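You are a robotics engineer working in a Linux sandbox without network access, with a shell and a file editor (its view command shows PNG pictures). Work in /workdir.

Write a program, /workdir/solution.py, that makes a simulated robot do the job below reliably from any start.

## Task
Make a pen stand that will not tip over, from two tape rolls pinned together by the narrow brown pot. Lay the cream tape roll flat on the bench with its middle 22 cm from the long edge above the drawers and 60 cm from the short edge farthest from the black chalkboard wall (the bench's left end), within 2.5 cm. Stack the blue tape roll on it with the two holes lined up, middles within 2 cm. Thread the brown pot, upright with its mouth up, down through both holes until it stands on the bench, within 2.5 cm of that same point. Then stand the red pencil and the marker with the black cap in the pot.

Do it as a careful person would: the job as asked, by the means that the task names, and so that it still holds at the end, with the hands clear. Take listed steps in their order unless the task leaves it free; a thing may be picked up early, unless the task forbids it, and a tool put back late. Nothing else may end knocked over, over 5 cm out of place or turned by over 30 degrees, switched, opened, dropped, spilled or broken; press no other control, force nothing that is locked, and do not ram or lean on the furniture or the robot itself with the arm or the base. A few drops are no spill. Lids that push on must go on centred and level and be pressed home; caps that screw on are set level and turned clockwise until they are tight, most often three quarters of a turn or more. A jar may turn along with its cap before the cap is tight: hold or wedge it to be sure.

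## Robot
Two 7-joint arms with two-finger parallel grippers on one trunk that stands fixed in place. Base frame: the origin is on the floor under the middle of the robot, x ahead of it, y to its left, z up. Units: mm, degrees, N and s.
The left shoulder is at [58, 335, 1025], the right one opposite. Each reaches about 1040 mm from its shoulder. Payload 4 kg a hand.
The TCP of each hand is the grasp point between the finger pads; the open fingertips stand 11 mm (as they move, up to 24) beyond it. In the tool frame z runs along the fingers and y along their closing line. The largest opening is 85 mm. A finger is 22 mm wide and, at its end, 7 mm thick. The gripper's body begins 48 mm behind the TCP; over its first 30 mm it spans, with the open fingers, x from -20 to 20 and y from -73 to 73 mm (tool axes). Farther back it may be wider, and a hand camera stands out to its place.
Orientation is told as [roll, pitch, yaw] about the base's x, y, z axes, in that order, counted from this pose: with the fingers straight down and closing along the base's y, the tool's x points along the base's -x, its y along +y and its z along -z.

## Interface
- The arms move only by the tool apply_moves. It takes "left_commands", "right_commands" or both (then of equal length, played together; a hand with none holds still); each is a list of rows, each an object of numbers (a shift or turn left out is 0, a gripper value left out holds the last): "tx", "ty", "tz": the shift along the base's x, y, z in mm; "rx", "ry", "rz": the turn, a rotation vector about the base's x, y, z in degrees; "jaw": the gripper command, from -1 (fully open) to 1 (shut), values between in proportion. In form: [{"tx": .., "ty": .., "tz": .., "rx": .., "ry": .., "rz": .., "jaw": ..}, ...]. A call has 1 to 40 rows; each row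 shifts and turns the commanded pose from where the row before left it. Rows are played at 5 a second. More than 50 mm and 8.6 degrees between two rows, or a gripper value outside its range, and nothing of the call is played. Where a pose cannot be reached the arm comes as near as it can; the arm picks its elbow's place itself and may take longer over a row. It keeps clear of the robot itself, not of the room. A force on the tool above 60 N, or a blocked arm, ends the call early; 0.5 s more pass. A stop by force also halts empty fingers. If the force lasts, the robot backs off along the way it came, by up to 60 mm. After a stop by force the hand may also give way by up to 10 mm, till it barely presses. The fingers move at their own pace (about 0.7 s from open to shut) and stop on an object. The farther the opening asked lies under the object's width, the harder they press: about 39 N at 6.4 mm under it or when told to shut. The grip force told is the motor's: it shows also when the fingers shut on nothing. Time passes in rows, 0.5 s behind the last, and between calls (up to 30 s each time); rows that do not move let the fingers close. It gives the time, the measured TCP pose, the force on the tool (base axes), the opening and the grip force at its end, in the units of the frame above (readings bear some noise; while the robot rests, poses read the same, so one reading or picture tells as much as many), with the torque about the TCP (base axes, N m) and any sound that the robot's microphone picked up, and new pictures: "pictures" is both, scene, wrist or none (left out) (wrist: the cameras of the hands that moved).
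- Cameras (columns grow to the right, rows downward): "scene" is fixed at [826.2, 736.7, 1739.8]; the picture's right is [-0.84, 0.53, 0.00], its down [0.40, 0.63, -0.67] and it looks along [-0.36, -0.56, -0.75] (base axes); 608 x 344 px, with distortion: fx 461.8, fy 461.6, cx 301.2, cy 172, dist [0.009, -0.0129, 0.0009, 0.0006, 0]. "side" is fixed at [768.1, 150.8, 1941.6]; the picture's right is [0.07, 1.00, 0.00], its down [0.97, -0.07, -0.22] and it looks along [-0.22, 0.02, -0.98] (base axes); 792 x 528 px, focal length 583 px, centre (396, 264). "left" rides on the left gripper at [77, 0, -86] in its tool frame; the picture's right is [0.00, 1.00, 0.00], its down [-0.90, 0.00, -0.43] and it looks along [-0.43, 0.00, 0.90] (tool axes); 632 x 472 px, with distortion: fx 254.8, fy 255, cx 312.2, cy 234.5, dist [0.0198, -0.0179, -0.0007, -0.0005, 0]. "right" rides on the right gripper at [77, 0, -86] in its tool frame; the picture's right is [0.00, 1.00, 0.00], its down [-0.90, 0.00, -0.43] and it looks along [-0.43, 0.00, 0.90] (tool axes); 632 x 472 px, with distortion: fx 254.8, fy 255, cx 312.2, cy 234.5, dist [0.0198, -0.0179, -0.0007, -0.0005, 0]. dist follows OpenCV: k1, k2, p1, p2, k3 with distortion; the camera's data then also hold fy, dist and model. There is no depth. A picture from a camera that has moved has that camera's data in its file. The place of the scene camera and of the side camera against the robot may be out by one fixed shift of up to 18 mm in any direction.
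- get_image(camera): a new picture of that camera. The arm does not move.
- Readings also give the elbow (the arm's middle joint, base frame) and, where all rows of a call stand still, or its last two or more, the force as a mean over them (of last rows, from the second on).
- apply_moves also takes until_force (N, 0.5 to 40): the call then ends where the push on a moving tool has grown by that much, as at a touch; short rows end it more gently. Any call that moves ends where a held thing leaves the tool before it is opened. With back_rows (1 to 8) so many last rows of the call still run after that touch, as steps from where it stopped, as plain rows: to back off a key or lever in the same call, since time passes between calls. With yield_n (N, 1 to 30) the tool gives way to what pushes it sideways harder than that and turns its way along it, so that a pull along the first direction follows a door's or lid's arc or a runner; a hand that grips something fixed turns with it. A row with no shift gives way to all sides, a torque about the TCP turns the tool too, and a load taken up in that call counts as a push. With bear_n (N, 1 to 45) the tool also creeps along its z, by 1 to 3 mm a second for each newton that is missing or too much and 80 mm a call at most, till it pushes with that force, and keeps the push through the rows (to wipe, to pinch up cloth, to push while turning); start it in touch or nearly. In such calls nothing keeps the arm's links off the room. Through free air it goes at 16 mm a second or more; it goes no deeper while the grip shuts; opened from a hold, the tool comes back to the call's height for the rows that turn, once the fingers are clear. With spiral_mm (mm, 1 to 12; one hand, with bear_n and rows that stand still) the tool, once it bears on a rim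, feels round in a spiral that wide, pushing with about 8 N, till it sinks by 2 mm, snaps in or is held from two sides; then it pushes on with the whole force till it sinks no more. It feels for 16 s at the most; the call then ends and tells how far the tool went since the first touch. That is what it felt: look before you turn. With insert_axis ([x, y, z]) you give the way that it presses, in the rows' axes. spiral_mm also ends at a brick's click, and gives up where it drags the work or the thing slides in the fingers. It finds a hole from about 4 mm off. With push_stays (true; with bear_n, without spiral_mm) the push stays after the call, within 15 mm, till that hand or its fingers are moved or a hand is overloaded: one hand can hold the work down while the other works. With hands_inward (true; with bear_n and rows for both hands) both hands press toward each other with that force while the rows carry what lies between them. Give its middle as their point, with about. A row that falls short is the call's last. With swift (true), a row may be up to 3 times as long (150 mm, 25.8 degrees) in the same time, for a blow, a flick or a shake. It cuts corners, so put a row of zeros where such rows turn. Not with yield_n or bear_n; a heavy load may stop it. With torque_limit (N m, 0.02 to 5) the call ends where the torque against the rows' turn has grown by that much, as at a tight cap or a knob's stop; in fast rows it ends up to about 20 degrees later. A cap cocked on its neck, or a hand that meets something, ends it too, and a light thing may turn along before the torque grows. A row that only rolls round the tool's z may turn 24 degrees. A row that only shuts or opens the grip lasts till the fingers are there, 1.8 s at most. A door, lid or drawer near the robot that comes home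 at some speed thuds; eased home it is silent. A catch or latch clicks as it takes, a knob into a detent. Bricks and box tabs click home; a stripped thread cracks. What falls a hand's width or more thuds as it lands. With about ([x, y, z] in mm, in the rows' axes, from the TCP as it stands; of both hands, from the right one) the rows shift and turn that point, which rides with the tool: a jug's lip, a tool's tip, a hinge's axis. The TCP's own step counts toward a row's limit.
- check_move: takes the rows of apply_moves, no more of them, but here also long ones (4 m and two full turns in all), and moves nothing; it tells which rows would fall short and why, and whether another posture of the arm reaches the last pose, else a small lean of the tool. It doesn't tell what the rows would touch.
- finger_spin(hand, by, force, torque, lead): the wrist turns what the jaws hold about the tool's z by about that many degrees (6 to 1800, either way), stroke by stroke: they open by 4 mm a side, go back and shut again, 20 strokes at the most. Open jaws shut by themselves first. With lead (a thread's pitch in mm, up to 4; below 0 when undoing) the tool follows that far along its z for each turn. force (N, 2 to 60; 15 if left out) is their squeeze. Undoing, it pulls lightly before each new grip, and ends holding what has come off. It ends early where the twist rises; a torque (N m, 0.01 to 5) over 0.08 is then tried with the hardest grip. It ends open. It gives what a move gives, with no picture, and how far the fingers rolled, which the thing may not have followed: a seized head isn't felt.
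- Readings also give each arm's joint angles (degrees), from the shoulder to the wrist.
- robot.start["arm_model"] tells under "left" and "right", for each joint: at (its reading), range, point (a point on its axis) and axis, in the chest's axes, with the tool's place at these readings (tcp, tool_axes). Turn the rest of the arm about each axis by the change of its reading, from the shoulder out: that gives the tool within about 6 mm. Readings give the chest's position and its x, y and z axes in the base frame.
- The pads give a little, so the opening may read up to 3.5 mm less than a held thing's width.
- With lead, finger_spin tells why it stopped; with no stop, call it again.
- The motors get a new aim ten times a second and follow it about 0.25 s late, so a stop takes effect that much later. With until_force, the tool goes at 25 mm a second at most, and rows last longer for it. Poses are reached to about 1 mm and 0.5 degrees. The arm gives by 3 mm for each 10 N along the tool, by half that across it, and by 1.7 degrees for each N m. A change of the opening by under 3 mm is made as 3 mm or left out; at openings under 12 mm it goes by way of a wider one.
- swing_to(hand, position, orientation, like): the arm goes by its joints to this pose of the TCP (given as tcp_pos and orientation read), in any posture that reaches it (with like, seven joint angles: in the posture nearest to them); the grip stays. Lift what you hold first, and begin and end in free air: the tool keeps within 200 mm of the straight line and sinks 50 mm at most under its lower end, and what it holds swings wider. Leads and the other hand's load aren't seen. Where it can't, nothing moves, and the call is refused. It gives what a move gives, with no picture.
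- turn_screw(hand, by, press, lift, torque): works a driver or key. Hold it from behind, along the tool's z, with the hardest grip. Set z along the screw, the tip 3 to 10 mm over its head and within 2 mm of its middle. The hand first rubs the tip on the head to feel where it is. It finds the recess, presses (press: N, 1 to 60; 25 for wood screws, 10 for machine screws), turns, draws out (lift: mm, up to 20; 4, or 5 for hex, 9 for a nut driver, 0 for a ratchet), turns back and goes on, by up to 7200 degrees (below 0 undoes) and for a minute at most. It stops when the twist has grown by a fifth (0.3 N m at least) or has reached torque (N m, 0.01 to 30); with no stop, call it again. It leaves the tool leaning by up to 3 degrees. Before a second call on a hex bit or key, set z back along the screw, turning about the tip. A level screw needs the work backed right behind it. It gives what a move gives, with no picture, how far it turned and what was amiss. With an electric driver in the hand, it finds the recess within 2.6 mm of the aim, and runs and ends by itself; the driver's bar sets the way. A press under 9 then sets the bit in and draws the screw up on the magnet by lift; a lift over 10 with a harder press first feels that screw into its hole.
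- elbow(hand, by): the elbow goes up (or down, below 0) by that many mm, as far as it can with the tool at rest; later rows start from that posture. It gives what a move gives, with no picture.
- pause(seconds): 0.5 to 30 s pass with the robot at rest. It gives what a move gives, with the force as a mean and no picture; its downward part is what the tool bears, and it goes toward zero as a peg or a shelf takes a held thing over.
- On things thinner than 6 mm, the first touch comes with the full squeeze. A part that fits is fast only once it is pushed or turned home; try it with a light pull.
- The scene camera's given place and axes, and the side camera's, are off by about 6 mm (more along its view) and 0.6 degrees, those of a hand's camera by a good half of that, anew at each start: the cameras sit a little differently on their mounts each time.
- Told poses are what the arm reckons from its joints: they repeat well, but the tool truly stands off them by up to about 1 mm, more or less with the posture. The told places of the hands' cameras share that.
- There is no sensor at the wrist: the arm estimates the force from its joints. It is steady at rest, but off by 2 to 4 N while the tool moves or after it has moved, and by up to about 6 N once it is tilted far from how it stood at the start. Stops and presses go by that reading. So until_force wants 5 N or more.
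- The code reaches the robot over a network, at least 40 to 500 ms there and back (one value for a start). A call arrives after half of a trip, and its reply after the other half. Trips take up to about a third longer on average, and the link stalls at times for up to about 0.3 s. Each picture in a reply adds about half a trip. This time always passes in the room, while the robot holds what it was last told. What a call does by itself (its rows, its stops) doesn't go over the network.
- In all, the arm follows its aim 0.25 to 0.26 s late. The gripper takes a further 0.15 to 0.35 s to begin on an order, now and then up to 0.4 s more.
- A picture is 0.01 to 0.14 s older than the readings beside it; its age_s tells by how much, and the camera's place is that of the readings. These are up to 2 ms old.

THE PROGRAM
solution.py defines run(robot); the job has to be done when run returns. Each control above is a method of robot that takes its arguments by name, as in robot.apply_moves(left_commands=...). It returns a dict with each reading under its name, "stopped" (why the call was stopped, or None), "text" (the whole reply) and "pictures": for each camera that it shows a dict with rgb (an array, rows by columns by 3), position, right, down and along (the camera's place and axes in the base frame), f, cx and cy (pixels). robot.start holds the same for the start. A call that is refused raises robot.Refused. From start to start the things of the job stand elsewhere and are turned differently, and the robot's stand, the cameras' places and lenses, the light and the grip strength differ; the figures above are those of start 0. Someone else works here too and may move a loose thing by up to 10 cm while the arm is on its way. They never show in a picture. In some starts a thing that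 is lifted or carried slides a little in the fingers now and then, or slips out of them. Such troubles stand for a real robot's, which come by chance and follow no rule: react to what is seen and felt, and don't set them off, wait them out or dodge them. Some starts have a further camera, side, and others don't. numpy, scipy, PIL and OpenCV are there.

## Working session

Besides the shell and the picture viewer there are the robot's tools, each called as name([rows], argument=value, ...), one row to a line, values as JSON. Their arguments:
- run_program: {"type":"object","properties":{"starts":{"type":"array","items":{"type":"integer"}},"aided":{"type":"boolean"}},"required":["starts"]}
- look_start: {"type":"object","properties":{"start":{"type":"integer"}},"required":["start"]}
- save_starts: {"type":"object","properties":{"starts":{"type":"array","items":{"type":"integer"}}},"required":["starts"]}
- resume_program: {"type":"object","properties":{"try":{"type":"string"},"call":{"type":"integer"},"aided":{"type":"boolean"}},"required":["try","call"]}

Start 0 reads:
time: 0.0
left_tcp_pos: [302.7, 582.9, 1163.6]
left_orientation: [0.0, 0.0, 0.0]
left_force: [0.0, 0.0, 0.0]
left_ft_torque: [0.0, 0.0, 0.0]
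left_gripper_width: 85.2
left_finger_force: 0.1
left_joint angles: [-26.5, 4.8, 22.5, 80.2, -1.8, 95.3, -131.3]
left_elbow: [91.0, 351.9, 1443.9]
right_tcp_pos: [423.5, -180.2, 1111.4]
right_orientation: [0.1, -0.1, 0.0]
right_force: [0.0, 0.0, 0.0]
right_ft_torque: [0.0, 0.0, 0.0]
right_gripper_width: 85.2
right_finger_force: 0.1
right_joint angles: [-13.7, 16.2, -48.9, 81.2, 12.1, 87.9, 145.5]
right_elbow: [167.1, -364.0, 1429.9]
chest position: [0.1, 0.2, 1024.7]
chest axes: [[1.0, 0.0, 0.0], [0.0, 1.0, 0.0], [0.0, 0.0, 1.0]]
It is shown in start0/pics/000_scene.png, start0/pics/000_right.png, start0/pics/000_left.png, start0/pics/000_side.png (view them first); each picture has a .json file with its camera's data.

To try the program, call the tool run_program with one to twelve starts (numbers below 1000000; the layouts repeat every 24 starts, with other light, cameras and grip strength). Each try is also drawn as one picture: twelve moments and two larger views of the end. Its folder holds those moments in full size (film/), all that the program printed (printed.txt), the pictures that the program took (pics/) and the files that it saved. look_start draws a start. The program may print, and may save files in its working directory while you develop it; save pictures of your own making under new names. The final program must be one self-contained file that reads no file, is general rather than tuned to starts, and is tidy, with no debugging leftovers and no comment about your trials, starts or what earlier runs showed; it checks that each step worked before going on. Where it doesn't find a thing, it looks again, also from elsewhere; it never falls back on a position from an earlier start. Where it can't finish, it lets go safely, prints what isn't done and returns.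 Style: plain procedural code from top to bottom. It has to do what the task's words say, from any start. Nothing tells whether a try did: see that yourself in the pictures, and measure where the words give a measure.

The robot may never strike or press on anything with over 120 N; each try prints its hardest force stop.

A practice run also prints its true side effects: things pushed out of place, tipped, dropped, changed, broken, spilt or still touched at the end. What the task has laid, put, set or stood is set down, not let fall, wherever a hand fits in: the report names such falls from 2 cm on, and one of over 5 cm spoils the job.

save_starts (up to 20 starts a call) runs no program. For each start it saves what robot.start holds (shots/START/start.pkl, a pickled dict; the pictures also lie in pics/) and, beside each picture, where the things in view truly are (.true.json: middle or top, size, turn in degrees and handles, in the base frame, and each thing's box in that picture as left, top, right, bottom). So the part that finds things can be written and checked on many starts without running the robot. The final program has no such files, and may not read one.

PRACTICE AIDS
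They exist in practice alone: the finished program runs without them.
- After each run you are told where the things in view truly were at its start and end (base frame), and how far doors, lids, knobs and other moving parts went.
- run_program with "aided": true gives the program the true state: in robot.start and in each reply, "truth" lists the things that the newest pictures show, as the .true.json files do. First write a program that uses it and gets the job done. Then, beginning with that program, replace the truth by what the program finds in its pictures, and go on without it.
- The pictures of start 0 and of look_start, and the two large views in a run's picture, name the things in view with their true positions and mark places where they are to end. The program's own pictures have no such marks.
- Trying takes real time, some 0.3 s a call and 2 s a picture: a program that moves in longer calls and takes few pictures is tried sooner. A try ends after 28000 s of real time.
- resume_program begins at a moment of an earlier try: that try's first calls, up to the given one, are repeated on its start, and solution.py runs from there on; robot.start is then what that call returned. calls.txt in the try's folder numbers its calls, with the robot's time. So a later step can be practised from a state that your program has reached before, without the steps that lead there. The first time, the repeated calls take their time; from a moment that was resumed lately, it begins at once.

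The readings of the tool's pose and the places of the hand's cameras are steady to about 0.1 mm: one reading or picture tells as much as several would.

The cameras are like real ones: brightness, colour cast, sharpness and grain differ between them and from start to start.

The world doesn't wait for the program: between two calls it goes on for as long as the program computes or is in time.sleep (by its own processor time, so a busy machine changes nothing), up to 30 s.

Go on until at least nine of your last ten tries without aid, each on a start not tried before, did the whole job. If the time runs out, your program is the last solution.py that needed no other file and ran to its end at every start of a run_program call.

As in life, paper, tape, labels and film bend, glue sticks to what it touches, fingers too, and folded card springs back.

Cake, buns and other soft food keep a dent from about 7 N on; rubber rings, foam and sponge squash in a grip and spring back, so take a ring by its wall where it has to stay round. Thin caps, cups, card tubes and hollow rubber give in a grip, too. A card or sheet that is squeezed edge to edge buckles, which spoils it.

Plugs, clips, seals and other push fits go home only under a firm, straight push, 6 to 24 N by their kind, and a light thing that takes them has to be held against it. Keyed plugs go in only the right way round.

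```bash
cd /workdir; ls -laR . | head -50; cat start0/pics/*.json; nproc; python3 -c "import cv2, scipy, numpy; print(cv2.__version__, scipy.__version__, numpy.__version__)"
```

```text
.:
total 16
drwxr-xr-x  4 agent agent 4096 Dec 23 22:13 .
drwxr-xr-x 22 root  root  4096 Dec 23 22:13 ..
drwxr-xr-x  2 agent agent 4096 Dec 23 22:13 pics
drwxr-xr-x  3 agent agent 4096 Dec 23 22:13 start0

./pics:
total 8
drwxr-xr-x 2 agent agent 4096 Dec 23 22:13 .
drwxr-xr-x 4 agent agent 4096 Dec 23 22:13 ..

./start0:
total 12
drwxr-xr-x 3 agent agent 4096 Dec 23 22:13 .
drwxr-xr-x 4 agent agent 4096 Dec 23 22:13 ..
drwxr-xr-x 2 agent agent 4096 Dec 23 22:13 pics

./start0/pics:
total 1736
drwxr-xr-x 2 agent agent   4096 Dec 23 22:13 .
drwxr-xr-x 3 agent agent   4096 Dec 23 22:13 ..
-rw-r--r-- 1 agent agent    273 Jan  1  1970 000_left.json
-rw-r--r-- 1 agent agent 419768 Jan  1  1970 000_left.png
-rw-r--r-- 1 agent agent    274 Jan  1  1970 000_right.json
-rw-r--r-- 1 agent agent 388549 Jan  1  1970 000_right.png
-rw-r--r-- 1 agent agent    272 Jan  1  1970 000_scene.json
-rw-r--r-- 1 agent agent 358637 Jan  1  1970 000_scene.png
-rw-r--r-- 1 agent agent    194 Jan  1  1970 000_side.json
-rw-r--r-- 1 agent agent 581559 Jan  1  1970 000_side.png
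{"position": [225.8, 582.2, 1249.4], "right": [0.0013, 1.0, 0.0014], "down": [0.9023, -0.0017, 0.4311], "along": [0.4311, 0.0007, -0.9023], "f": 254.8, "cx": 312.2, "cy": 234.5, "fy": 255.0, "dist": [0.0198, -0.0179, -0.0007, -0.0005, 0], "model": "radial", "age_s": 0.046}{"position": [346.5, -180.4, 1196.8], "right": [0.0006, 1.0, 0.0024], "down": [0.9015, -0.0016, 0.4328], "along": [0.4328, 0.0019, -0.9015], "f": 254.8, "cx": 312.2, "cy": 234.5, "fy": 255.0, "dist": [0.0198, -0.0179, -0.0007, -0.0005, 0], "model": "radial", "age_s": 0.044}{"position": [826.2, 736.7, 1739.8], "right": [-0.8449, 0.5349, 0.0], "down": [0.3994, 0.6309, -0.6652], "along": [-0.3558, -0.562, -0.7467], "f": 461.8, "cx": 301.2, "cy": 172.0, "fy": 461.6, "dist": [0.009, -0.0129, 0.0009, 0.0006, 0], "model": "radial", "age_s": 0.049}{"position": [768.1, 150.8, 1941.6], "right": [0.0697, 0.9976, 0.0], "down": [0.9731, -0.068, -0.2202], "along": [-0.2196, 0.0154, -0.9755], "f": 582.7, "cx": 396.0, "cy": 264.0, "age_s": 0.098}2
4.12.0 1.16.1 2.3.5
```

View /workdir/start0/pics/000_scene.png

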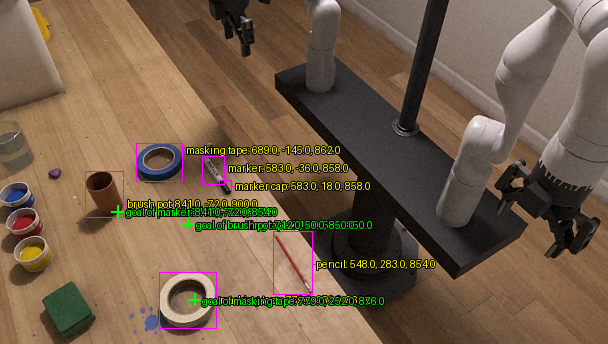

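View /workdir/start0/pics/000_side.png

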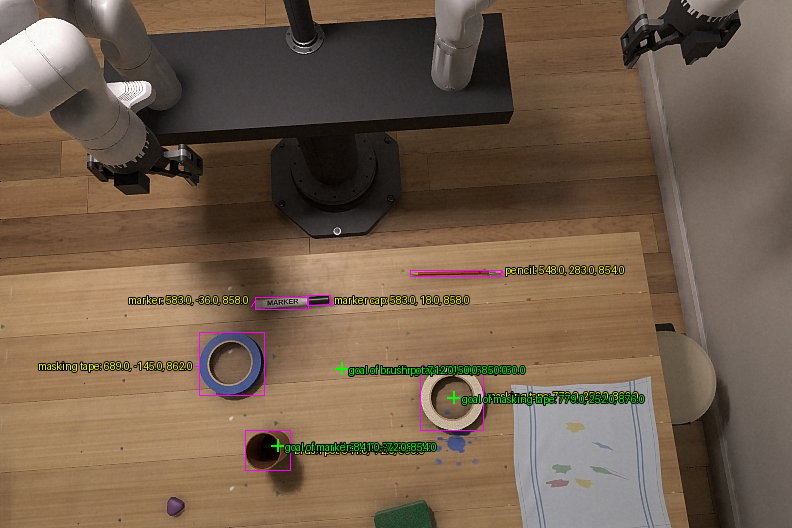

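View /workdir/start0/pics/000_left.png

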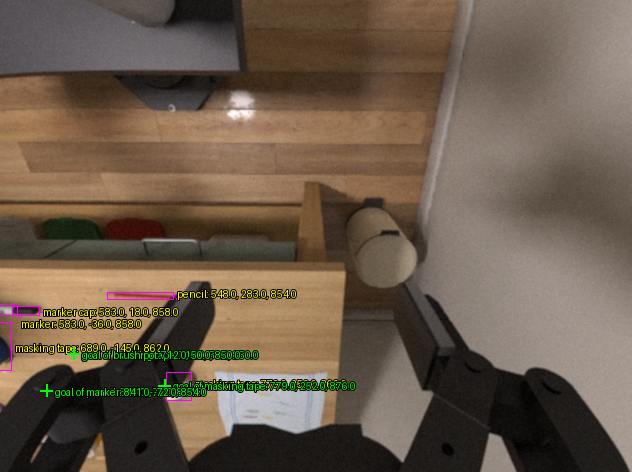

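View /workdir/start0/pics/000_right.png

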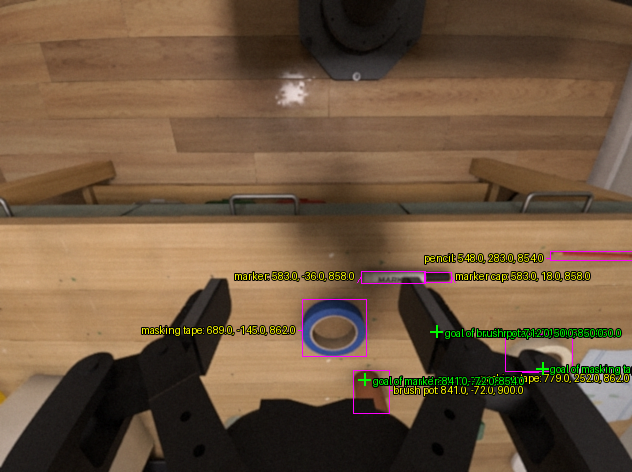

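save_starts(starts=[0,1,2,3,4,5,6,7,8,9,10,11,12,13,14,15,16,17,18,19])

```text
shots/0: start.pkl, pics/000_scene.true.json, pics/000_right.true.json, pics/000_left.true.json, pics/000_side.true.json
shots/1: start.pkl, pics/000_scene.true.json, pics/000_right.true.json, pics/000_left.true.json, pics/000_side.true.json
shots/2: start.pkl, pics/000_scene.true.json, pics/000_right.true.json, pics/000_left.true.json, pics/000_side.true.json
shots/3: start.pkl, pics/000_scene.true.json, pics/000_right.true.json, pics/000_left.true.json, pics/000_side.true.json
shots/4: start.pkl, pics/000_scene.true.json, pics/000_right.true.json, pics/000_left.true.json, pics/000_side.true.json
shots/5: start.pkl, pics/000_scene.true.json, pics/000_right.true.json, pics/000_left.true.json, pics/000_side.true.json
shots/6: start.pkl, pics/000_scene.true.json, pics/000_right.true.json, pics/000_left.true.json, pics/000_side.true.json
shots/7: start.pkl, pics/000_scene.true.json, pics/000_right.true.json, pics/000_left.true.json, pics/000_side.true.json
shots/8: start.pkl, pics/000_scene.true.json, pics/000_right.true.json, pics/000_left.true.json, pics/000_side.true.json
shots/9: start.pkl, pics/000_scene.true.json, pics/000_right.true.json, pics/000_left.true.json, pics/000_side.true.json
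shots/10: start.pkl, pics/000_scene.true.json, pics/000_right.true.json, pics/000_left.true.json, pics/000_side.true.json
shots/11: start.pkl, pics/000_scene.true.json, pics/000_right.true.json, pics/000_left.true.json, pics/000_side.true.json
shots/12: start.pkl, pics/000_scene.true.json, pics/000_right.true.json, pics/000_left.true.json, pics/000_side.true.json
shots/13: start.pkl, pics/000_scene.true.json, pics/000_right.true.json, pics/000_left.true.json, pics/000_side.true.json
shots/14: start.pkl, pics/000_scene.true.json, pics/000_right.true.json, pics/000_left.true.json, pics/000_side.true.json
shots/15: start.pkl, pics/000_scene.true.json, pics/000_right.true.json, pics/000_left.true.json, pics/000_side.true.json
shots/16: start.pkl, pics/000_scene.true.json, pics/000_right.true.json, pics/000_left.true.json, pics/000_side.true.json
shots/17: start.pkl, pics/000_scene.true.json, pics/000_right.true.json, pics/000_left.true.json, pics/000_side.true.json
shots/18: start.pkl, pics/000_scene.true.json, pics/000_right.true.json, pics/000_left.true.json, pics/000_side.true.json
shots/19: start.pkl, pics/000_scene.true.json, pics/000_right.true.json, pics/000_left.true.json, pics/000_side.true.json
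```

```bash
cd /workdir; ls shots/0 shots/0/pics; cat shots/0/pics/000_side.true.json; echo; cat shots/0/pics/000_scene.true.json; python3 -c "
import pickle
d=pickle.load(open('shots/0/start.pkl','rb'))
for k,v in d.items():
    if k=='pictures':
        for c,p in v.items(): print(c,{a:(b if a!='rgb' else b.shape) for a,b in p.items()})
    else: print(k,':',v)
"
```

```text
shots/0:
pics
start.pkl

shots/0/pics:
000_left.json
000_left.png
000_left.true.json
000_right.json
000_right.png
000_right.true.json
000_scene.json
000_scene.png
000_scene.true.json
000_side.json
000_side.png
000_side.true.json
{"time_s": 0.0, "things": [{"name": "masking tape", "centre": [779.0, 252.0, 862.0], "size": [112.0, 112.0, 25.0], "yaw": 103.0, "tilt": 0, "foot_top_z": [850.0, 875.0], "box": [420, 366, 483, 430]}, {"name": "packing bench", "top": [912.0, -270.0, 850.0], "size": [1800.0, 805.0], "yaw": -90.0}, {"name": "masking tape", "centre": [689.0, -145.0, 862.0], "size": [112.0, 112.0, 25.0], "yaw": 129.0, "tilt": 0, "foot_top_z": [850.0, 875.0], "box": [199, 332, 264, 395]}, {"name": "brush pot", "centre": [841.0, -72.0, 900.0], "size": [60.0, 60.0, 100.0], "yaw": -45.0, "tilt": 0, "foot_top_z": [850.0, 950.0], "box": [245, 430, 290, 470]}, {"name": "pencil", "centre": [548.0, 283.0, 854.0], "size": [172.0, 8.0, 8.0], "yaw": -93.0, "tilt": 0, "foot_top_z": [850.0, 858.0], "box": [410, 270, 501, 276]}, {"name": "brush pot", "top": [841.0, -72.0, 854.0], "size": [36.0, 36.0], "yaw": -45.0}, {"name": "marker", "centre": [583.0, -36.0, 858.0], "size": [17.0, 17.0, 129.0], "yaw": -90.0, "tilt": 90, "foot_top_z": [850.0, 867.0], "box": [255, 297, 308, 309]}, {"name": "marker cap", "centre": [583.0, 18.0, 858.0], "size": [16.0, 16.0, 40.0], "yaw": -90.0, "tilt": 90, "foot_top_z": [850.0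, 866.0], "box": [307, 295, 330, 305]}]}
{"time_s": 0.0, "things": [{"name": "masking tape", "centre": [779.0, 252.0, 862.0], "size": [112.0, 112.0, 25.0], "yaw": 103.0, "tilt": 0, "foot_top_z": [850.0, 875.0], "box": [159, 272, 216, 328]}, {"name": "packing bench", "top": [912.0, -270.0, 850.0], "size": [1800.0, 805.0], "yaw": -90.0}, {"name": "masking tape", "centre": [689.0, -145.0, 862.0], "size": [112.0, 112.0, 25.0], "yaw": 129.0, "tilt": 0, "foot_top_z": [850.0, 875.0], "box": [136, 143, 182, 181]}, {"name": "brush pot", "centre": [841.0, -72.0, 900.0], "size": [60.0, 60.0, 100.0], "yaw": -45.0, "tilt": 0, "foot_top_z": [850.0, 950.0], "box": [85, 171, 123, 217]}, {"name": "pencil", "centre": [548.0, 283.0, 854.0], "size": [172.0, 8.0, 8.0], "yaw": -93.0, "tilt": 0, "foot_top_z": [850.0, 858.0], "box": [273, 231, 312, 294]}, {"name": "brush pot", "top": [841.0, -72.0, 854.0], "size": [36.0, 36.0], "yaw": -45.0}, {"name": "marker", "centre": [583.0, -36.0, 858.0], "size": [17.0, 17.0, 129.0], "yaw": -90.0, "tilt": 90, "foot_top_z": [850.0, 867.0], "box": [202, 156, 224, 184]}, {"name": "marker cap", "centre": [583.0, 18.0, 858.0], "size": [16.0, 16.0, 40.0], "yaw": -90.0, "tilt": 90, "foot_top_z": [850.0, 866.0], "box": [219, 180, 231, 195]}]}stopped : None
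text : time: 0.0
left_tcp_pos: [302.7, 582.9, 1163.6]
left_orientation: [0.0, 0.0, 0.0]
left_force: [0.0, 0.0, 0.0]
left_ft_torque: [0.0, 0.0, 0.0]
left_gripper_width: 85.2
left_finger_force: 0.1
left_joint angles: [-26.5, 4.8, 22.5, 80.2, -1.8, 95.3, -131.3]
left_elbow: [91.0, 351.9, 1443.9]
right_tcp_pos: [423.5, -180.2, 1111.4]
right_orientation: [0.1, -0.1, 0.0]
right_force: [0.0, 0.0, 0.0]
right_ft_torque: [0.0, 0.0, 0.0]
right_gripper_width: 85.2
right_finger_force: 0.1
right_joint angles: [-13.7, 16.2, -48.9, 81.2, 12.1, 87.9, 145.5]
right_elbow: [167.1, -364.0, 1429.9]
chest position: [0.1, 0.2, 1024.7]
chest axes: [[1.0, 0.0, 0.0], [0.0, 1.0, 0.0], [0.0, 0.0, 1.0]]
time : 0.0
left_tcp_pos : [302.7, 582.9, 1163.6]
left_orientation : [0.0, 0.0, 0.0]
left_force : [0.0, 0.0, 0.0]
left_ft_torque : [0.0, 0.0, 0.0]
left_gripper_width : 85.2
left_finger_force : 0.1
left_joint angles : [-26.5, 4.8, 22.5, 80.2, -1.8, 95.3, -131.3]
left_elbow : [91.0, 351.9, 1443.9]
right_tcp_pos : [423.5, -180.2, 1111.4]
right_orientation : [0.1, -0.1, 0.0]
right_force : [0.0, 0.0, 0.0]
right_ft_torque : [0.0, 0.0, 0.0]
right_gripper_width : 85.2
right_finger_force : 0.1
right_joint angles : [-13.7, 16.2, -48.9, 81.2, 12.1, 87.9, 145.5]
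right_elbow : [167.1, -364.0, 1429.9]
chest position : [0.1, 0.2, 1024.7]
chest axes : [[1.0, 0.0, 0.0], [0.0, 1.0, 0.0], [0.0, 0.0, 1.0]]
scene {'position': array([ 826.2,  736.7, 1739.8]), 'right': array([-0.8449,  0.5349,  0.    ]), 'down': array([ 0.3994,  0.6309, -0.6652]), 'along': array([-0.3558, -0.562 , -0.7467]), 'f': 461.8, 'cx': 301.2, 'cy': 172.0, 'fy': 461.6, 'dist': array([ 0.009 , -0.0129,  0.0009,  0.0006,  0.    ]), 'model': 'radial', 'age_s': 0.049, 'rgb': (344, 608, 3)}
right {'position': array([ 346.5, -180.4, 1196.8]), 'right': array([6.0e-04, 1.0e+00, 2.4e-03]), 'down': array([ 0.9015, -0.0016,  0.4328]), 'along': array([ 0.4328,  0.0019, -0.9015]), 'f': 254.8, 'cx': 312.2, 'cy': 234.5, 'fy': 255.0, 'dist': array([ 0.0198, -0.0179, -0.0007, -0.0005,  0.    ]), 'model': 'radial', 'age_s': 0.044, 'rgb': (472, 632, 3)}
left {'position': array([ 225.8,  582.2, 1249.4]), 'right': array([0.0013, 1.    , 0.0014]), 'down': array([ 0.9023, -0.0017,  0.4311]), 'along': array([ 4.311e-01,  7.000e-04, -9.023e-01]), 'f': 254.8, 'cx': 312.2, 'cy': 234.5, 'fy': 255.0, 'dist': array([ 0.0198, -0.0179, -0.0007, -0.0005,  0.    ]), 'model': 'radial', 'age_s': 0.046, 'rgb': (472, 632, 3)}
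side {'position': array([ 768.1,  150.8, 1941.6]), 'right': array([0.0697, 0.9976, 0.    ]), 'down': array([ 0.9731, -0.068 , -0.2202]), 'along': array([-0.2196,  0.0154, -0.9755]), 'f': 582.7, 'cx': 396.0, 'cy': 264.0, 'age_s': 0.098, 'rgb': (528, 792, 3)}
arm_model : {'left': {'at': [-26.46, 4.76, 22.49, 80.22, -1.82, 95.35, -131.26], 'range': [[-175.0, 175.0], [-126.0, 126.0], [-175.0, 175.0], [2.0, 145.0], [-175.0, 175.0], [-117.0, 117.0], [-175.0, 175.0]], 'point': [[60.0, 330.0, -128.4], [57.6, 334.8, 0.0], [70.4, 348.3, 209.7], [90.8, 351.9, 419.1], [232.5, 503.6, 438.5], [302.3, 582.7, 448.4], [302.4, 582.7, 280.9]], 'axis': [[0.0, 0.0, -1.0], [-0.4456, 0.8952, 0.0], [0.0742, 0.037, 0.9966], [-0.753, 0.6573, 0.0317], [0.6569, 0.7481, 0.0938], [-0.7514, 0.6598, 0.0002], [0.0003, 0.0006, -1.0]], 'slides': [False, False, False, False, False, False, False], 'tcp': [302.5, 582.8, 138.9], 'tool_axes': [[-1.0, 0.0005, -0.0003], [0.0005, 1.0, 0.0006], [0.0003, 0.0006, -1.0]]}, 'right': {'at': [-13.74, 16.16, -48.95, 81.24, 12.13, 87.86, 145.51], 'range': [[-175.0, 175.0], [-126.0, 126.0], [-175.0, 175.0], [2.0, 145.0], [-175.0, 175.0], [-117.0, 117.0], [-175.0, 175.0]], 'point': [[60.0, -330.0, -128.4], [58.7, -335.2, 0.0], [114.1, -355.3, 202.1], [167.5, -364.1, 405.5], [335.7, -240.9, 399.6], [422.8, -180.8, 396.0], [423.2, -180.4, 228.5]], 'axis': [[0.0, 0.0, 1.0], [0.2375, 0.9714, 0.0], [-0.2703, 0.0661, -0.9605], [-0.5477, 0.8099, 0.2099], [-0.8237, -0.5659, 0.0344], [-0.5663, 0.8242, -0.0002], [-0.0026, -0.0015, 1.0]], 'slides': [False, False, False, False, False, False, False], 'tcp': [423.5, -180.2, 86.5], 'tool_axes': [[-1.0, 0.0, -0.0026], [0.0, 1.0, 0.0015], [0.0026, 0.0015, -1.0]]}}
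```

save_starts(starts=[20,21,22,23,24,25,26,27,28,29,30,31,32,33,34,35,36,37,38,39])

```text
shots/20: start.pkl, pics/000_scene.true.json, pics/000_right.true.json, pics/000_left.true.json, pics/000_side.true.json
shots/21: start.pkl, pics/000_scene.true.json, pics/000_right.true.json, pics/000_left.true.json, pics/000_side.true.json
shots/22: start.pkl, pics/000_scene.true.json, pics/000_right.true.json, pics/000_left.true.json, pics/000_side.true.json
shots/23: start.pkl, pics/000_scene.true.json, pics/000_right.true.json, pics/000_left.true.json, pics/000_side.true.json
shots/24: start.pkl, pics/000_scene.true.json, pics/000_right.true.json, pics/000_left.true.json, pics/000_side.true.json
shots/25: start.pkl, pics/000_scene.true.json, pics/000_right.true.json, pics/000_left.true.json, pics/000_side.true.json
shots/26: start.pkl, pics/000_scene.true.json, pics/000_right.true.json, pics/000_left.true.json, pics/000_side.true.json
shots/27: start.pkl, pics/000_scene.true.json, pics/000_right.true.json, pics/000_left.true.json, pics/000_side.true.json
shots/28: start.pkl, pics/000_scene.true.json, pics/000_right.true.json, pics/000_left.true.json, pics/000_side.true.json
shots/29: start.pkl, pics/000_scene.true.json, pics/000_right.true.json, pics/000_left.true.json, pics/000_side.true.json
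shots/30: start.pkl, pics/000_scene.true.json, pics/000_right.true.json, pics/000_left.true.json, pics/000_side.true.json
shots/31: start.pkl, pics/000_scene.true.json, pics/000_right.true.json, pics/000_left.true.json, pics/000_side.true.json
shots/32: start.pkl, pics/000_scene.true.json, pics/000_right.true.json, pics/000_left.true.json, pics/000_side.true.json
shots/33: start.pkl, pics/000_scene.true.json, pics/000_right.true.json, pics/000_left.true.json, pics/000_side.true.json
shots/34: start.pkl, pics/000_scene.true.json, pics/000_right.true.json, pics/000_left.true.json, pics/000_side.true.json
shots/35: start.pkl, pics/000_scene.true.json, pics/000_right.true.json, pics/000_left.true.json, pics/000_side.true.json
shots/36: start.pkl, pics/000_scene.true.json, pics/000_right.true.json, pics/000_left.true.json, pics/000_side.true.json
shots/37: start.pkl, pics/000_scene.true.json, pics/000_right.true.json, pics/000_left.true.json, pics/000_side.true.json
shots/38: start.pkl, pics/000_scene.true.json, pics/000_right.true.json, pics/000_left.true.json, pics/000_side.true.json
shots/39: start.pkl, pics/000_scene.true.json, pics/000_right.true.json, pics/000_left.true.json, pics/000_side.true.json
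```

```bash
cd /workdir; mkdir -p dev; cat > dev/summ.py <<'E'
import pickle, json, glob, numpy as np
for s in range(40):
    d=pickle.load(open(f'shots/{s}/start.pkl','rb'))
    th={}
    for f in glob.glob(f'shots/{s}/pics/*.true.json'):
        for t in json.load(open(f))['things']:
            k=(t['name'],tuple(t.get('centre',t.get('top'))))
            th[k]=t
    print('---',s,list(d['pictures']), 'L',d['left_tcp_pos'],d['left_orientation'],'R',d['right_tcp_pos'],d['right_orientation'], 'scene',d['pictures']['scene']['position'])
    if s<26:
      for k,t in sorted(th.items()):
        if k[0]=='brush pot' and 'top' in t: continue
        print('    ',k[0],k[1],t['size'],t['yaw'],t.get('tilt'))
E
python3 dev/summ.py
```

```text
--- 0 ['scene', 'right', 'left', 'side'] L [302.7, 582.9, 1163.6] [0.0, 0.0, 0.0] R [423.5, -180.2, 1111.4] [0.1, -0.1, 0.0] scene [ 826.2  736.7 1739.8]
     brush pot (841.0, -72.0, 900.0) [60.0, 60.0, 100.0] -45.0 0
     marker (583.0, -36.0, 858.0) [17.0, 17.0, 129.0] -90.0 90
     marker cap (583.0, 18.0, 858.0) [16.0, 16.0, 40.0] -90.0 90
     masking tape (689.0, -145.0, 862.0) [112.0, 112.0, 25.0] 129.0 0
     masking tape (779.0, 252.0, 862.0) [112.0, 112.0, 25.0] 103.0 0
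     packing bench (912.0, -270.0, 850.0) [1800.0, 805.0] -90.0 None
     pencil (548.0, 283.0, 854.0) [172.0, 8.0, 8.0] -93.0 0
--- 1 ['scene', 'right', 'left', 'side'] L [419.1, 188.5, 1070.6] [0.0, 0.0, -0.1] R [356.8, -118.8, 1167.5] [0.0, 0.0, 0.0] scene [ 581.7 -711.6 1432.4]
     brush pot (727.0, -3.0, 900.0) [60.0, 60.0, 100.0] -54.0 0Traceback (most recent call last):
  File "/workdir/dev/summ.py", line 13, in <module>
    print('    ',k[0],k[1],t['size'],t['yaw'],t.get('tilt'))
                           ~^^^^^^^^
KeyError: 'size'
```

```bash
cd /workdir; sed -i "s/t\['size'\],t\['yaw'\],t.get('tilt'))/t.get('size'),t.get('yaw'),t.get('tilt'), '' if 'size' in t else t)/" dev/summ.py; python3 dev/summ.py | sed 's/masking tape/tape/; s/\.0\b//g'
```

```text
--- 0 ['scene', 'right', 'left', 'side'] L [302.7, 582.9, 1163.6] [0, 0, 0] R [423.5, -180.2, 1111.4] [0.1, -0.1, 0] scene [ 826.2  736.7 1739.8]
     brush pot (841, -72, 900) [60, 60, 100] -45 0 
     marker (583, -36, 858) [17, 17, 129] -90 90 
     marker cap (583, 18, 858) [16, 16, 40] -90 90 
     tape (689, -145, 862) [112, 112, 25] 129 0 
     tape (779, 252, 862) [112, 112, 25] 103 0 
     packing bench (912, -270, 850) [1800, 805] -90 None 
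     pencil (548, 283, 854) [172, 8, 8] -93 0 
--- 1 ['scene', 'right', 'left', 'side'] L [419.1, 188.5, 1070.6] [0, 0, -0.1] R [356.8, -118.8, 1167.5] [0, 0, 0] scene [ 581.7 -711.6 1432.4]
     brush pot (727, -3, 900) [60, 60, 100] -54 0 
     left bench drawer (599, 227, 730) None None None {'name': 'left bench drawer', 'centre': [599, 227, 730], 'handles': [[378, 227, 750]], 'moves': 'slides', 'axis': [-1, 0, 0], 'now': 0, 'shut_open': [0, 360], 'box': [292, 135, 379, 154]}
     marker (482, -86, 858) [17, 17, 129] -90 90 
     marker cap (482, -32, 858) [16, 16, 40] -90 90 
     tape (540, 76, 862) [112, 112, 25] -87 0 
     tape (676, -197, 862) [112, 112, 25] -74 0 
     packing bench (812, -320, 850) [1800, 805] -90 None 
     pencil (427, 190, 854) [172, 8, 8] 63 0 
--- 2 ['scene', 'right', 'left', 'side'] L [418.3, 190.9, 1113.2] [0, 0.1, 0.1] R [440.3, -132.3, 1079.1] [0, 0, 0] scene [ 832.1  653.8 1425.4]
     brush pot (797, 67, 900) [60, 60, 100] 6 0 
     marker (532, -36, 858) [17, 17, 129] -90 90 
     marker cap (533, 18, 858) [16, 16, 40] -90 90 
     tape (630, -133, 862) [112, 112, 25] -173 0 
     tape (679, 165, 862) [112, 112, 25] 87 0 
     middle bench drawer (649, -270, 730) None None None {'name': 'middle bench drawer', 'centre': [649, -270, 730], 'handles': [[428, -270, 750]], 'moves': 'slides', 'axis': [-1, 0, 0], 'now': 0, 'shut_open': [0, 360], 'box': [-47, 163, 218, 187]}
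     packing bench (862, -270, 850) [1800, 805] -90 None 
     pencil (577, 326, 854) [172, 8, 8] 7 0 
--- 3 ['scene', 'right', 'left', 'side'] L [314.3, 570.6, 1168.5] [0, 0, 0] R [411.2, -207, 1119.1] [0.1, -0.1, 0] scene [ 964.9  713.  1506.1]
     brush pot (753, 13, 900) [60, 60, 100] -165 0 
     marker (483, -86, 858) [17, 17, 129] -90 90 
     marker cap (483, -32, 858) [16, 16, 40] -90 90 
     tape (571, -136, 862) [112, 112, 25] -174 0 
     tape (692, 186, 862) [112, 112, 25] -91 0 
     middle bench drawer (599, -320, 730) None None None {'name': 'middle bench drawer', 'centre': [599, -320, 730], 'handles': [[378, -320, 750]], 'moves': 'slides', 'axis': [-1, 0, 0], 'now': 0, 'shut_open': [0, 360], 'box': [-48, 197, 49, 207]}
     packing bench (812, -320, 850) [1800, 805] -90 None 
     pencil (409, 32, 854) [172, 8, 8] -98 0 
--- 4 ['scene', 'right', 'left', 'side'] L [475.7, 263.2, 1089.2] [0, -0.1, 0] R [440.6, -132, 1080.8] [0, 0, -0.1] scene [1133.1   91.2 1587.9]
     brush pot (858, -48, 900) [60, 60, 100] -38 0 
     left bench drawer (649, 277, 730) None None None {'name': 'left bench drawer', 'centre': [649, 277, 730], 'handles': [[428, 277, 750]], 'moves': 'slides', 'axis': [-1, 0, 0], 'now': 0, 'shut_open': [0, 360], 'box': [281, 131, 363, 148]}
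     marker (532, -36, 858) [17, 17, 129] -90 90 
     marker cap (533, 18, 858) [16, 16, 40] -90 90 
     tape (647, -127, 862) [112, 112, 25] 18 0 
     tape (779, 207, 862) [112, 112, 25] 53 0 
     middle bench drawer (649, -270, 730) None None None {'name': 'middle bench drawer', 'centre': [649, -270, 730], 'handles': [[428, -270, 750]], 'moves': 'slides', 'axis': [-1, 0, 0], 'now': 0, 'shut_open': [0, 360], 'box': [-46, 130, 25, 150]}
     packing bench (862, -270, 850) [1800, 805] -90 None 
     pencil (496, 239, 854) [172, 8, 8] 68 0 
--- 5 ['scene', 'right', 'left', 'side'] L [433.2, 152.6, 1086.3] [0, 0, -0.1] R [412.2, -202.9, 1105.6] [0, 0.1, -0.1] scene [ 729.8  824.8 1424.8]
     brush pot (924, -79, 900) [60, 60, 100] 172 0 
     marker (582, -86, 858) [17, 17, 129] -90 90 
     marker cap (582, -32, 858) [16, 16, 40] -90 90 
     tape (689, 71, 862) [112, 112, 25] -150 0 
     tape (790, -225, 862) [112, 112, 25] -21 0 
     packing bench (912, -320, 850) [1800, 805] -90 None 
     pencil (597, 368, 854) [172, 8, 8] 37 0 
--- 6 ['scene', 'right', 'left', 'side'] L [447.6, 104.2, 1090.1] [0, 0, 0] R [395.8, -234.4, 1113.5] [0.1, -0.1, 0] scene [1053.2  752.4 1662.9]
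     brush pot (869, -173, 900) [60, 60, 100] 162 0 
     left bench drawer (699, 177, 730) None None None {'name': 'left bench drawer', 'centre': [699, 177, 730], 'handles': [[478, 177, 750]], 'moves': 'slides', 'axis': [-1, 0, 0], 'now': 0, 'shut_open': [0, 360], 'box': [199, 178, 505, 203]}
     marker (582, -136, 858) [17, 17, 129] -90 90 
     marker cap (582, -82, 858) [16, 16, 40] -90 90 
     tape (705, -246, 862) [112, 112, 25] -124 0 
     tape (794, 40, 862) [112, 112, 25] -70 0 
     packing bench (912, -370, 850) [1800, 805] -90 None 
     pencil (582, 98, 854) [172, 8, 8] 106 0 
--- 7 ['scene', 'right', 'left', 'side'] L [307.2, 575.1, 1083] [0, 0, 0] R [426.5, -171.9, 1153.3] [0, -0.1, 0] scene [ 904.6  677.4 1720.9]
     brush pot (779, 47, 900) [60, 60, 100] -10 0 
     marker (532, -86, 858) [17, 17, 129] -90 90 
     marker cap (532, -32, 858) [16, 16, 40] -90 90 
     tape (627, 212, 862) [112, 112, 25] 79 0 
     tape (747, -166, 862) [112, 112, 25] 153 0 
     packing bench (862, -320, 850) [1800, 805] -90 None 
     pencil (477, 66, 854) [172, 8, 8] 108 0 
--- 8 ['scene', 'right', 'left', 'side'] L [433.1, 154.4, 1136.7] [0, 0, 0] R [405.4, -216.9, 1131.4] [0, 0, 0] scene [1090.   302.1 1576.6]
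     brush pot (830, -8, 900) [60, 60, 100] -36 0 
     marker (532, -86, 858) [17, 17, 129] -90 90 
     marker cap (532, -32, 858) [16, 16, 40] -90 90 
     tape (633, 41, 862) [112, 112, 25] -115 0 
     tape (669, -222, 862) [112, 112, 25] 150 0 
     packing bench (862, -320, 850) [1800, 805] -90 None 
     pencil (633, 262, 854) [172, 8, 8] -123 0 
--- 9 ['scene', 'right', 'left', 'side'] L [410.7, 206.2, 1113.9] [0, 0.1, 0] R [438.5, -140.2, 1110.9] [-0.1, 0, 0] scene [ 972.1  -25.3 1649.3]
     brush pot (753, 28, 900) [60, 60, 100] 120 0 
     left bench drawer (599, 227, 730) None None None {'name': 'left bench drawer', 'centre': [599, 227, 730], 'handles': [[378, 227, 750]], 'moves': 'slides', 'axis': [-1, 0, 0], 'now': 0, 'shut_open': [0, 360], 'box': [286, 139, 362, 157]}
     marker (482, -86, 858) [17, 17, 129] -90 90 
     marker cap (482, -32, 858) [16, 16, 40] -90 90 
     tape (587, 195, 862) [112, 112, 25] -105 0 
     tape (615, -185, 862) [112, 112, 25] -45 0 
     packing bench (812, -320, 850) [1800, 805] -90 None 
     pencil (402, 206, 854) [172, 8, 8] -93 0 
--- 10 ['scene', 'right', 'left', 'side'] L [444.4, 120.6, 1123.1] [-0.1, -0.1, 0.1] R [447.5, -309.1, 1111] [0, -0.1, -0.1] scene [ 974.7  479.1 1436.9]
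     brush pot (840, -175, 900) [60, 60, 100] 59 0 
     left bench drawer (649, 177, 730) None None None {'name': 'left bench drawer', 'centre': [649, 177, 730], 'handles': [[428, 177, 750]], 'moves': 'slides', 'axis': [-1, 0, 0], 'now': 0, 'shut_open': [0, 360], 'box': [207, 153, 474, 172]}
     marker (532, -136, 858) [17, 17, 129] -90 90 
     marker cap (532, -82, 858) [16, 16, 40] -90 90 
     tape (640, -212, 862) [112, 112, 25] -147 0 
     tape (667, 22, 862) [112, 112, 25] 9 0 
     middle bench drawer (649, -370, 730) None None None {'name': 'middle bench drawer', 'centre': [649, -370, 730], 'handles': [[428, -370, 750]], 'moves': 'slides', 'axis': [-1, 0, 0], 'now': 0, 'shut_open': [0, 360], 'box': [-47, 153, 203, 173]}
     packing bench (862, -370, 850) [1800, 805] -90 None 
     pencil (573, 154, 854) [172, 8, 8] 179 0 
--- 11 ['scene', 'right', 'left', 'side'] L [414.1, 199.9, 1097.3] [0, 0, 0] R [441, -130.3, 1081.1] [0, 0.1, -0.1] scene [ 999.1  721.2 1923.3]
     brush pot (897, 93, 900) [60, 60, 100] 80 0 
     marker (582, -36, 858) [17, 17, 129] -90 90 
     marker cap (583, 18, 858) [16, 16, 40] -90 90 
     tape (831, 238, 862) [112, 112, 25] -49 0 
     tape (839, -136, 862) [112, 112, 25] -169 0 
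     packing bench (912, -270, 850) [1800, 805] -90 None 
     pencil (556, 254, 854) [172, 8, 8] 33 0 
--- 12 ['scene', 'right', 'left', 'side'] L [447.9, 106.9, 1101.8] [0, -0.1, 0] R [411.3, -205, 1101.7] [0, 0, 0] scene [1103.9 -498.4 1445.6]
     brush pot (847, -46, 900) [60, 60, 100] 167 0 
     left bench drawer (649, 177, 730) None None None {'name': 'left bench drawer', 'centre': [649, 177, 730], 'handles': [[428, 177, 750]], 'moves': 'slides', 'axis': [-1, 0, 0], 'now': 0, 'shut_open': [0, 360], 'box': [315, 150, 486, 169]}
     marker (532, -136, 858) [17, 17, 129] -90 90 
     marker cap (532, -82, 858) [16, 16, 40] -90 90 
     tape (677, 13, 862) [112, 112, 25] -158 0 
     tape (767, -213, 862) [112, 112, 25] -176 0 
     packing bench (862, -370, 850) [1800, 805] -90 None 
     pencil (500, 85, 854) [172, 8, 8] 13 9 
--- 13 ['scene', 'right', 'left', 'side'] L [422.8, 181.5, 1072.6] [0, 0, 0] R [351.9, -132.5, 1160.8] [0, 0, 0] scene [1068.4  601.2 1426.9]
     brush pot (868, -112, 900) [60, 60, 100] -15 0 
     left bench drawer (649, 227, 730) None None None {'name': 'left bench drawer', 'centre': [649, 227, 730], 'handles': [[428, 227, 750]], 'moves': 'slides', 'axis': [-1, 0, 0], 'now': 0, 'shut_open': [0, 360], 'box': [183, 166, 491, 189]}
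     marker (532, -86, 858) [17, 17, 129] -90 90 
     marker cap (532, -32, 858) [16, 16, 40] -90 90 
     tape (694, -182, 862) [112, 112, 25] -92 0 
     tape (738, 72, 862) [112, 112, 25] 116 0 
     packing bench (862, -320, 850) [1800, 805] -90 None 
     pencil (474, 278, 854) [172, 8, 8] -94 0 
--- 14 ['scene', 'right', 'left', 'side'] L [423.8, 177.5, 1147.9] [0, 0, -0.1] R [390.2, -245.4, 1120.6] [0, -0.2, -0.1] scene [ 819.4 -699.5 1516.3]
     brush pot (911, -133, 900) [60, 60, 100] -87 0 
     marker (582, -136, 858) [17, 17, 129] -90 90 
     marker cap (582, -82, 858) [16, 16, 40] -90 90 
     tape (766, 29, 862) [112, 112, 25] 35 0 
     tape (837, -264, 862) [112, 112, 25] 11 0 
     packing bench (912, -370, 850) [1800, 805] -90 None 
     pencil (539, 270, 854) [172, 8, 8] -75 0 
--- 15 ['scene', 'right', 'left', 'side'] L [411.9, 205.3, 1126.6] [0, -0.2, 0] R [352.4, -131.4, 1174.9] [0, -0.1, 0.1] scene [ 663.9 -678.6 1405.9]
     brush pot (843, -23, 900) [60, 60, 100] -63 0 
     marker (533, -86, 858) [17, 17, 129] -90 90 
     marker cap (533, -32, 858) [16, 16, 40] -90 90 
     tape (709, -161, 862) [112, 112, 25] -167 0 
     tape (727, 166, 862) [112, 112, 25] -86 0 
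     packing bench (862, -320, 850) [1800, 805] -90 None 
     pencil (512, 162, 854) [172, 8, 8] -135 0 
--- 16 ['scene', 'right', 'left', 'side'] L [409.5, 208.7, 1144.3] [-0.1, 0, 0] R [430.2, -162.3, 1110.9] [0, 0, 0] scene [1095.7 -356.2 1438.5]
     brush pot (841, -37, 900) [60, 60, 100] -46 0 
     marker (582, -86, 858) [17, 17, 129] -90 90 
     marker cap (582, -32, 858) [16, 16, 40] -90 90 
     tape (711, -138, 862) [112, 112, 25] -106 0 
     tape (722, 207, 862) [112, 112, 25] 3 0 
     packing bench (912, -320, 850) [1800, 805] -90 None 
     pencil (588, 196, 854) [172, 8, 8] 97 0 
--- 17 ['scene', 'right', 'left', 'side'] L [444.6, 117.6, 1121.1] [-0.1, 0, 0] R [393.9, -237.1, 1133.3] [0, 0, -0.1] scene [ 978.8 -168.4 1660. ]
     brush pot (790, -122, 900) [60, 60, 100] 61 0 
     marker (532, -86, 858) [17, 17, 129] -90 90 
     marker cap (532, -32, 858) [16, 16, 40] -90 90 
     tape (666, -215, 862) [112, 112, 25] -76 0 
     tape (704, 71, 862) [112, 112, 25] 75 0 
     packing bench (862, -320, 850) [1800, 805] -90 None 
     pencil (504, 191, 854) [172, 8, 8] -87 0 
--- 18 ['scene', 'right', 'left', 'side'] L [437.2, 141.2, 1132] [0, 0.1, 0] R [401.2, -225, 1167.7] [0, -0.1, -0.1] scene [ 720.5 -390.5 1671.5]
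     brush pot (839, -119, 900) [60, 60, 100] 75 0 
     marker (582, -86, 858) [17, 17, 129] -90 90 
     marker cap (582, -32, 858) [16, 16, 40] -90 90 
     tape (679, -146, 862) [112, 112, 25] 84 0 
     tape (721, 121, 862) [112, 112, 25] -5 0 
     packing bench (912, -320, 850) [1800, 805] -90 None 
     pencil (530, 252, 854) [172, 8, 8] -115 0 
--- 19 ['scene', 'right', 'left', 'side'] L [411.8, 205.1, 1135.1] [-0.1, -0.2, -0.3] R [427.5, -168.6, 1065.5] [0, 0, 0] scene [1085.1  524.2 1517.7]
     brush pot (932, -13, 900) [60, 60, 100] -84 0 
     marker (582, -36, 858) [17, 17, 129] -90 90 
     marker cap (583, 18, 858) [16, 16, 40] -90 90 
     tape (811, 255, 862) [112, 112, 25] 175 0 
     tape (823, -166, 862) [112, 112, 25] 106 0 
     middle bench drawer (699, -270, 730) None None None {'name': 'middle bench drawer', 'centre': [699, -270, 730], 'handles': [[478, -270, 750]], 'moves': 'slides', 'axis': [-1, 0, 0], 'now': 0, 'shut_open': [0, 360], 'box': [-48, 195, 218, 217]}
     packing bench (912, -270, 850) [1800, 805] -90 None 
     pencil (506, -39, 854) [172, 8, 8] -99 0 
--- 20 ['scene', 'right', 'left', 'side'] L [457.6, 292.7, 1097.4] [0, 0, -0.1] R [444.9, -116.8, 1077.5] [0.1, 0, 0] scene [1082.8   58.6 1574. ]
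     brush pot (737, 16, 900) [60, 60, 100] -169 0 
     left bench drawer (599, 277, 730) None None None {'name': 'left bench drawer', 'centre': [599, 277, 730], 'handles': [[378, 277, 750]], 'moves': 'slides', 'axis': [-1, 0, 0], 'now': 0, 'shut_open': [0, 360], 'box': [256, 103, 342, 117]}
     marker (482, -36, 858) [17, 17, 129] -90 90 
     marker cap (483, 18, 858) [16, 16, 40] -90 90 
     tape (618, 173, 862) [112, 112, 25] 69 0 
     tape (636, -103, 862) [112, 112, 25] 1 0 
     middle bench drawer (599, -270, 730) None None None {'name': 'middle bench drawer', 'centre': [599, -270, 730], 'handles': [[378, -270, 750]], 'moves': 'slides', 'axis': [-1, 0, 0], 'now': 0, 'shut_open': [0, 360], 'box': [-43, 106, -9, 122]}
     packing bench (812, -270, 850) [1800, 805] -90 None 
     pencil (523, 402, 854) [172, 8, 8] 153 0 
--- 21 ['scene', 'right', 'left', 'side'] L [474, 266, 1082] [0, 0, 0] R [355, -125.3, 1165.4] [0, 0, 0] scene [ 729.8 -599.1 1473.8]
     brush pot (822, -60, 900) [60, 60, 100] 141 0 
     left bench drawer (599, 277, 730) None None None {'name': 'left bench drawer', 'centre': [599, 277, 730], 'handles': [[378, 277, 750]], 'moves': 'slides', 'axis': [-1, 0, 0], 'now': 0, 'shut_open': [0, 360], 'box': [272, 94, 361, 107]}
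     marker (482, -36, 858) [17, 17, 129] -90 90 
     marker cap (483, 18, 858) [16, 16, 40] -90 90 
     tape (583, -127, 862) [112, 112, 25] -95 0 
     tape (640, 100, 862) [112, 112, 25] -76 0 
     packing bench (812, -270, 850) [1800, 805] -90 None 
     pencil (420, 164, 854) [172, 8, 8] -86 0 
--- 22 ['scene', 'right', 'left', 'side'] L [340.7, 159.7, 1171.8] [0, 0, 0] R [429.2, -165.3, 1107.1] [0, -0.1, 0] scene [ 886.7  485.  1565.6]
     brush pot (874, -48, 900) [60, 60, 100] 158 0 
     marker (582, -36, 858) [17, 17, 129] -90 90 
     marker cap (583, 18, 858) [16, 16, 40] -90 90 
     tape (717, 100, 862) [112, 112, 25] -147 0 
     tape (724, -139, 862) [112, 112, 25] -58 0 
     packing bench (912, -270, 850) [1800, 805] -90 None 
     pencil (567, 150, 854) [172, 8, 8] 111 0 
--- 23 ['scene', 'right', 'left', 'side'] L [312.7, 571.3, 1167.7] [0, 0, 0] R [436.9, -141.2, 1131.3] [0, 0, 0] scene [1176.  -348.7 1619.9]
     brush pot (869, -40, 900) [60, 60, 100] -131 0 
     marker (582, -86, 858) [17, 17, 129] -90 90 
     marker cap (582, -32, 858) [16, 16, 40] -90 90 
     tape (728, -195, 862) [112, 112, 25] -32 0 
     tape (764, 200, 862) [112, 112, 25] -97 0 
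     packing bench (912, -320, 850) [1800, 805] -90 None 
     pencil (590, 192, 854) [172, 8, 8] -103 0 
--- 24 ['scene', 'right', 'left', 'side'] L [299.7, 583.5, 1120.1] [0, 0, 0] R [429.1, -163.7, 1070] [0, 0.1, 0] scene [1162.9  737.4 1501.3]
     brush pot (841, -72, 900) [60, 60, 100] -45 0 
     marker (582, -36, 858) [17, 17, 129] -90 90 
     marker cap (583, 18, 858) [16, 16, 40] -90 90 
     tape (689, -145, 862) [112, 112, 25] 129 0 
     tape (779, 252, 862) [112, 112, 25] 103 0 
     middle bench drawer (699, -270, 730) None None None {'name': 'middle bench drawer', 'centre': [699, -270, 730], 'handles': [[478, -270, 750]], 'moves': 'slides', 'axis': [-1, 0, 0], 'now': 0, 'shut_open': [0, 360], 'box': [-48, 253, 64, 281]}
     packing bench (912, -270, 850) [1800, 805] -90 None 
     pencil (548, 283, 854) [172, 8, 8] -93 0 
--- 25 ['scene', 'right', 'left', 'side'] L [414.8, 198.8, 1138.7] [0, 0, 0] R [401.7, -223.7, 1096.2] [0, 0, 0] scene [1041.9   96.1 1615.1]
     brush pot (727, -3, 900) [60, 60, 100] -54 0 
     left bench drawer (599, 227, 730) None None None {'name': 'left bench drawer', 'centre': [599, 227, 730], 'handles': [[378, 227, 750]], 'moves': 'slides', 'axis': [-1, 0, 0], 'now': 0, 'shut_open': [0, 360], 'box': [290, 138, 364, 154]}
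     marker (482, -86, 858) [17, 17, 129] -90 90 
     marker cap (482, -32, 858) [16, 16, 40] -90 90 
     tape (540, 76, 862) [112, 112, 25] -87 0 
     tape (676, -197, 862) [112, 112, 25] -74 0 
     middle bench drawer (599, -320, 730) None None None {'name': 'middle bench drawer', 'centre': [599, -320, 730], 'handles': [[378, -320, 750]], 'moves': 'slides', 'axis': [-1, 0, 0], 'now': 0, 'shut_open': [0, 360], 'box': [-15, 136, 57, 154]}
     packing bench (812, -320, 850) [1800, 805] -90 None 
     pencil (427, 190, 854) [172, 8, 8] 63 0 
--- 26 ['scene', 'right', 'left', 'side'] L [404, 219.8, 1101.5] [0, 0, 0] R [446.3, -111.8, 1115.9] [0, 0, 0] scene [ 783.8  661.2 1444. ]
--- 27 ['scene', 'right', 'left', 'side'] L [412.6, 202.6, 1147.2] [-0.1, -0.1, 0.1] R [408.2, -212.3, 1132.2] [0.1, 0, -0.1] scene [ 691.3  499.4 1570.6]
--- 28 ['scene', 'right', 'left', 'side'] L [491.2, 232.3, 1068.5] [0, 0, 0] R [419.2, -189.7, 1152.4] [-0.1, 0, -0.1] scene [1167.5  773.2 1698. ]
--- 29 ['scene', 'right', 'left', 'side'] L [486.1, 243.3, 1065.8] [0, 0, 0] R [422.8, -180.3, 1077.1] [0, 0, 0] scene [1209.8 -141.4 1643.7]
--- 30 ['scene', 'right', 'left', 'side'] L [447.8, 102.8, 1069.1] [0, 0, -0.1] R [419.3, -188.7, 1091.9] [0, 0, 0] scene [1108.7  244.6 1540.5]
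--- 31 ['scene', 'right', 'left', 'side'] L [406.7, 214.7, 1125.2] [0, 0, 0] R [428.7, -166.7, 1076.6] [0, 0.1, -0.1] scene [1046.2 -264.7 1617.1]
--- 32 ['scene', 'right', 'left', 'side'] L [405.6, 217.2, 1161] [0, -0.1, -0.1] R [431.3, -159.7, 1083.7] [0.1, -0.1, 0] scene [1068.9  465.2 1481.6]
--- 33 ['scene', 'right', 'left', 'side'] L [346, 147.8, 1172.8] [0.1, 0.1, -0.2] R [430.4, -163.5, 1104.4] [0, -0.1, -0.1] scene [ 704.5 -510.3 1584.8]
--- 34 ['scene', 'right', 'left', 'side'] L [366.8, 86.3, 1160.1] [0.1, 0, 0.1] R [400.4, -226.4, 1142.9] [0.1, -0.1, -0.1] scene [ 769.1  549.3 1481.3]
--- 35 ['scene', 'right', 'left', 'side'] L [460.4, 289, 1096.5] [0, 0, 0] R [363.4, -95.7, 1152.6] [0, 0, 0] scene [ 969.8  563.7 1582.2]
--- 36 ['scene', 'right', 'left', 'side'] L [431, 160.3, 1123.7] [0, 0, 0] R [407.3, -213.5, 1154] [0, -0.1, 0.1] scene [1038.3  421.8 1436. ]
--- 37 ['scene', 'right', 'left', 'side'] L [442.6, 125.6, 1075.9] [0, 0, 0] R [415.8, -196.6, 1116.2] [0.1, 0, 0] scene [1132.2  532.3 1428.5]
--- 38 ['scene', 'right', 'left', 'side'] L [443.3, 121.6, 1096.9] [0, 0, 0] R [423.8, -178.4, 1134.7] [0, 0, 0] scene [ 928.3  687.8 1509.9]
--- 39 ['scene', 'right', 'left', 'side'] L [312.1, 571.5, 1160] [-0.2, 0.1, 0.1] R [354.1, -127.5, 1165.5] [0, 0, 0] scene [ 758.1 -577.  1527.7]
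```

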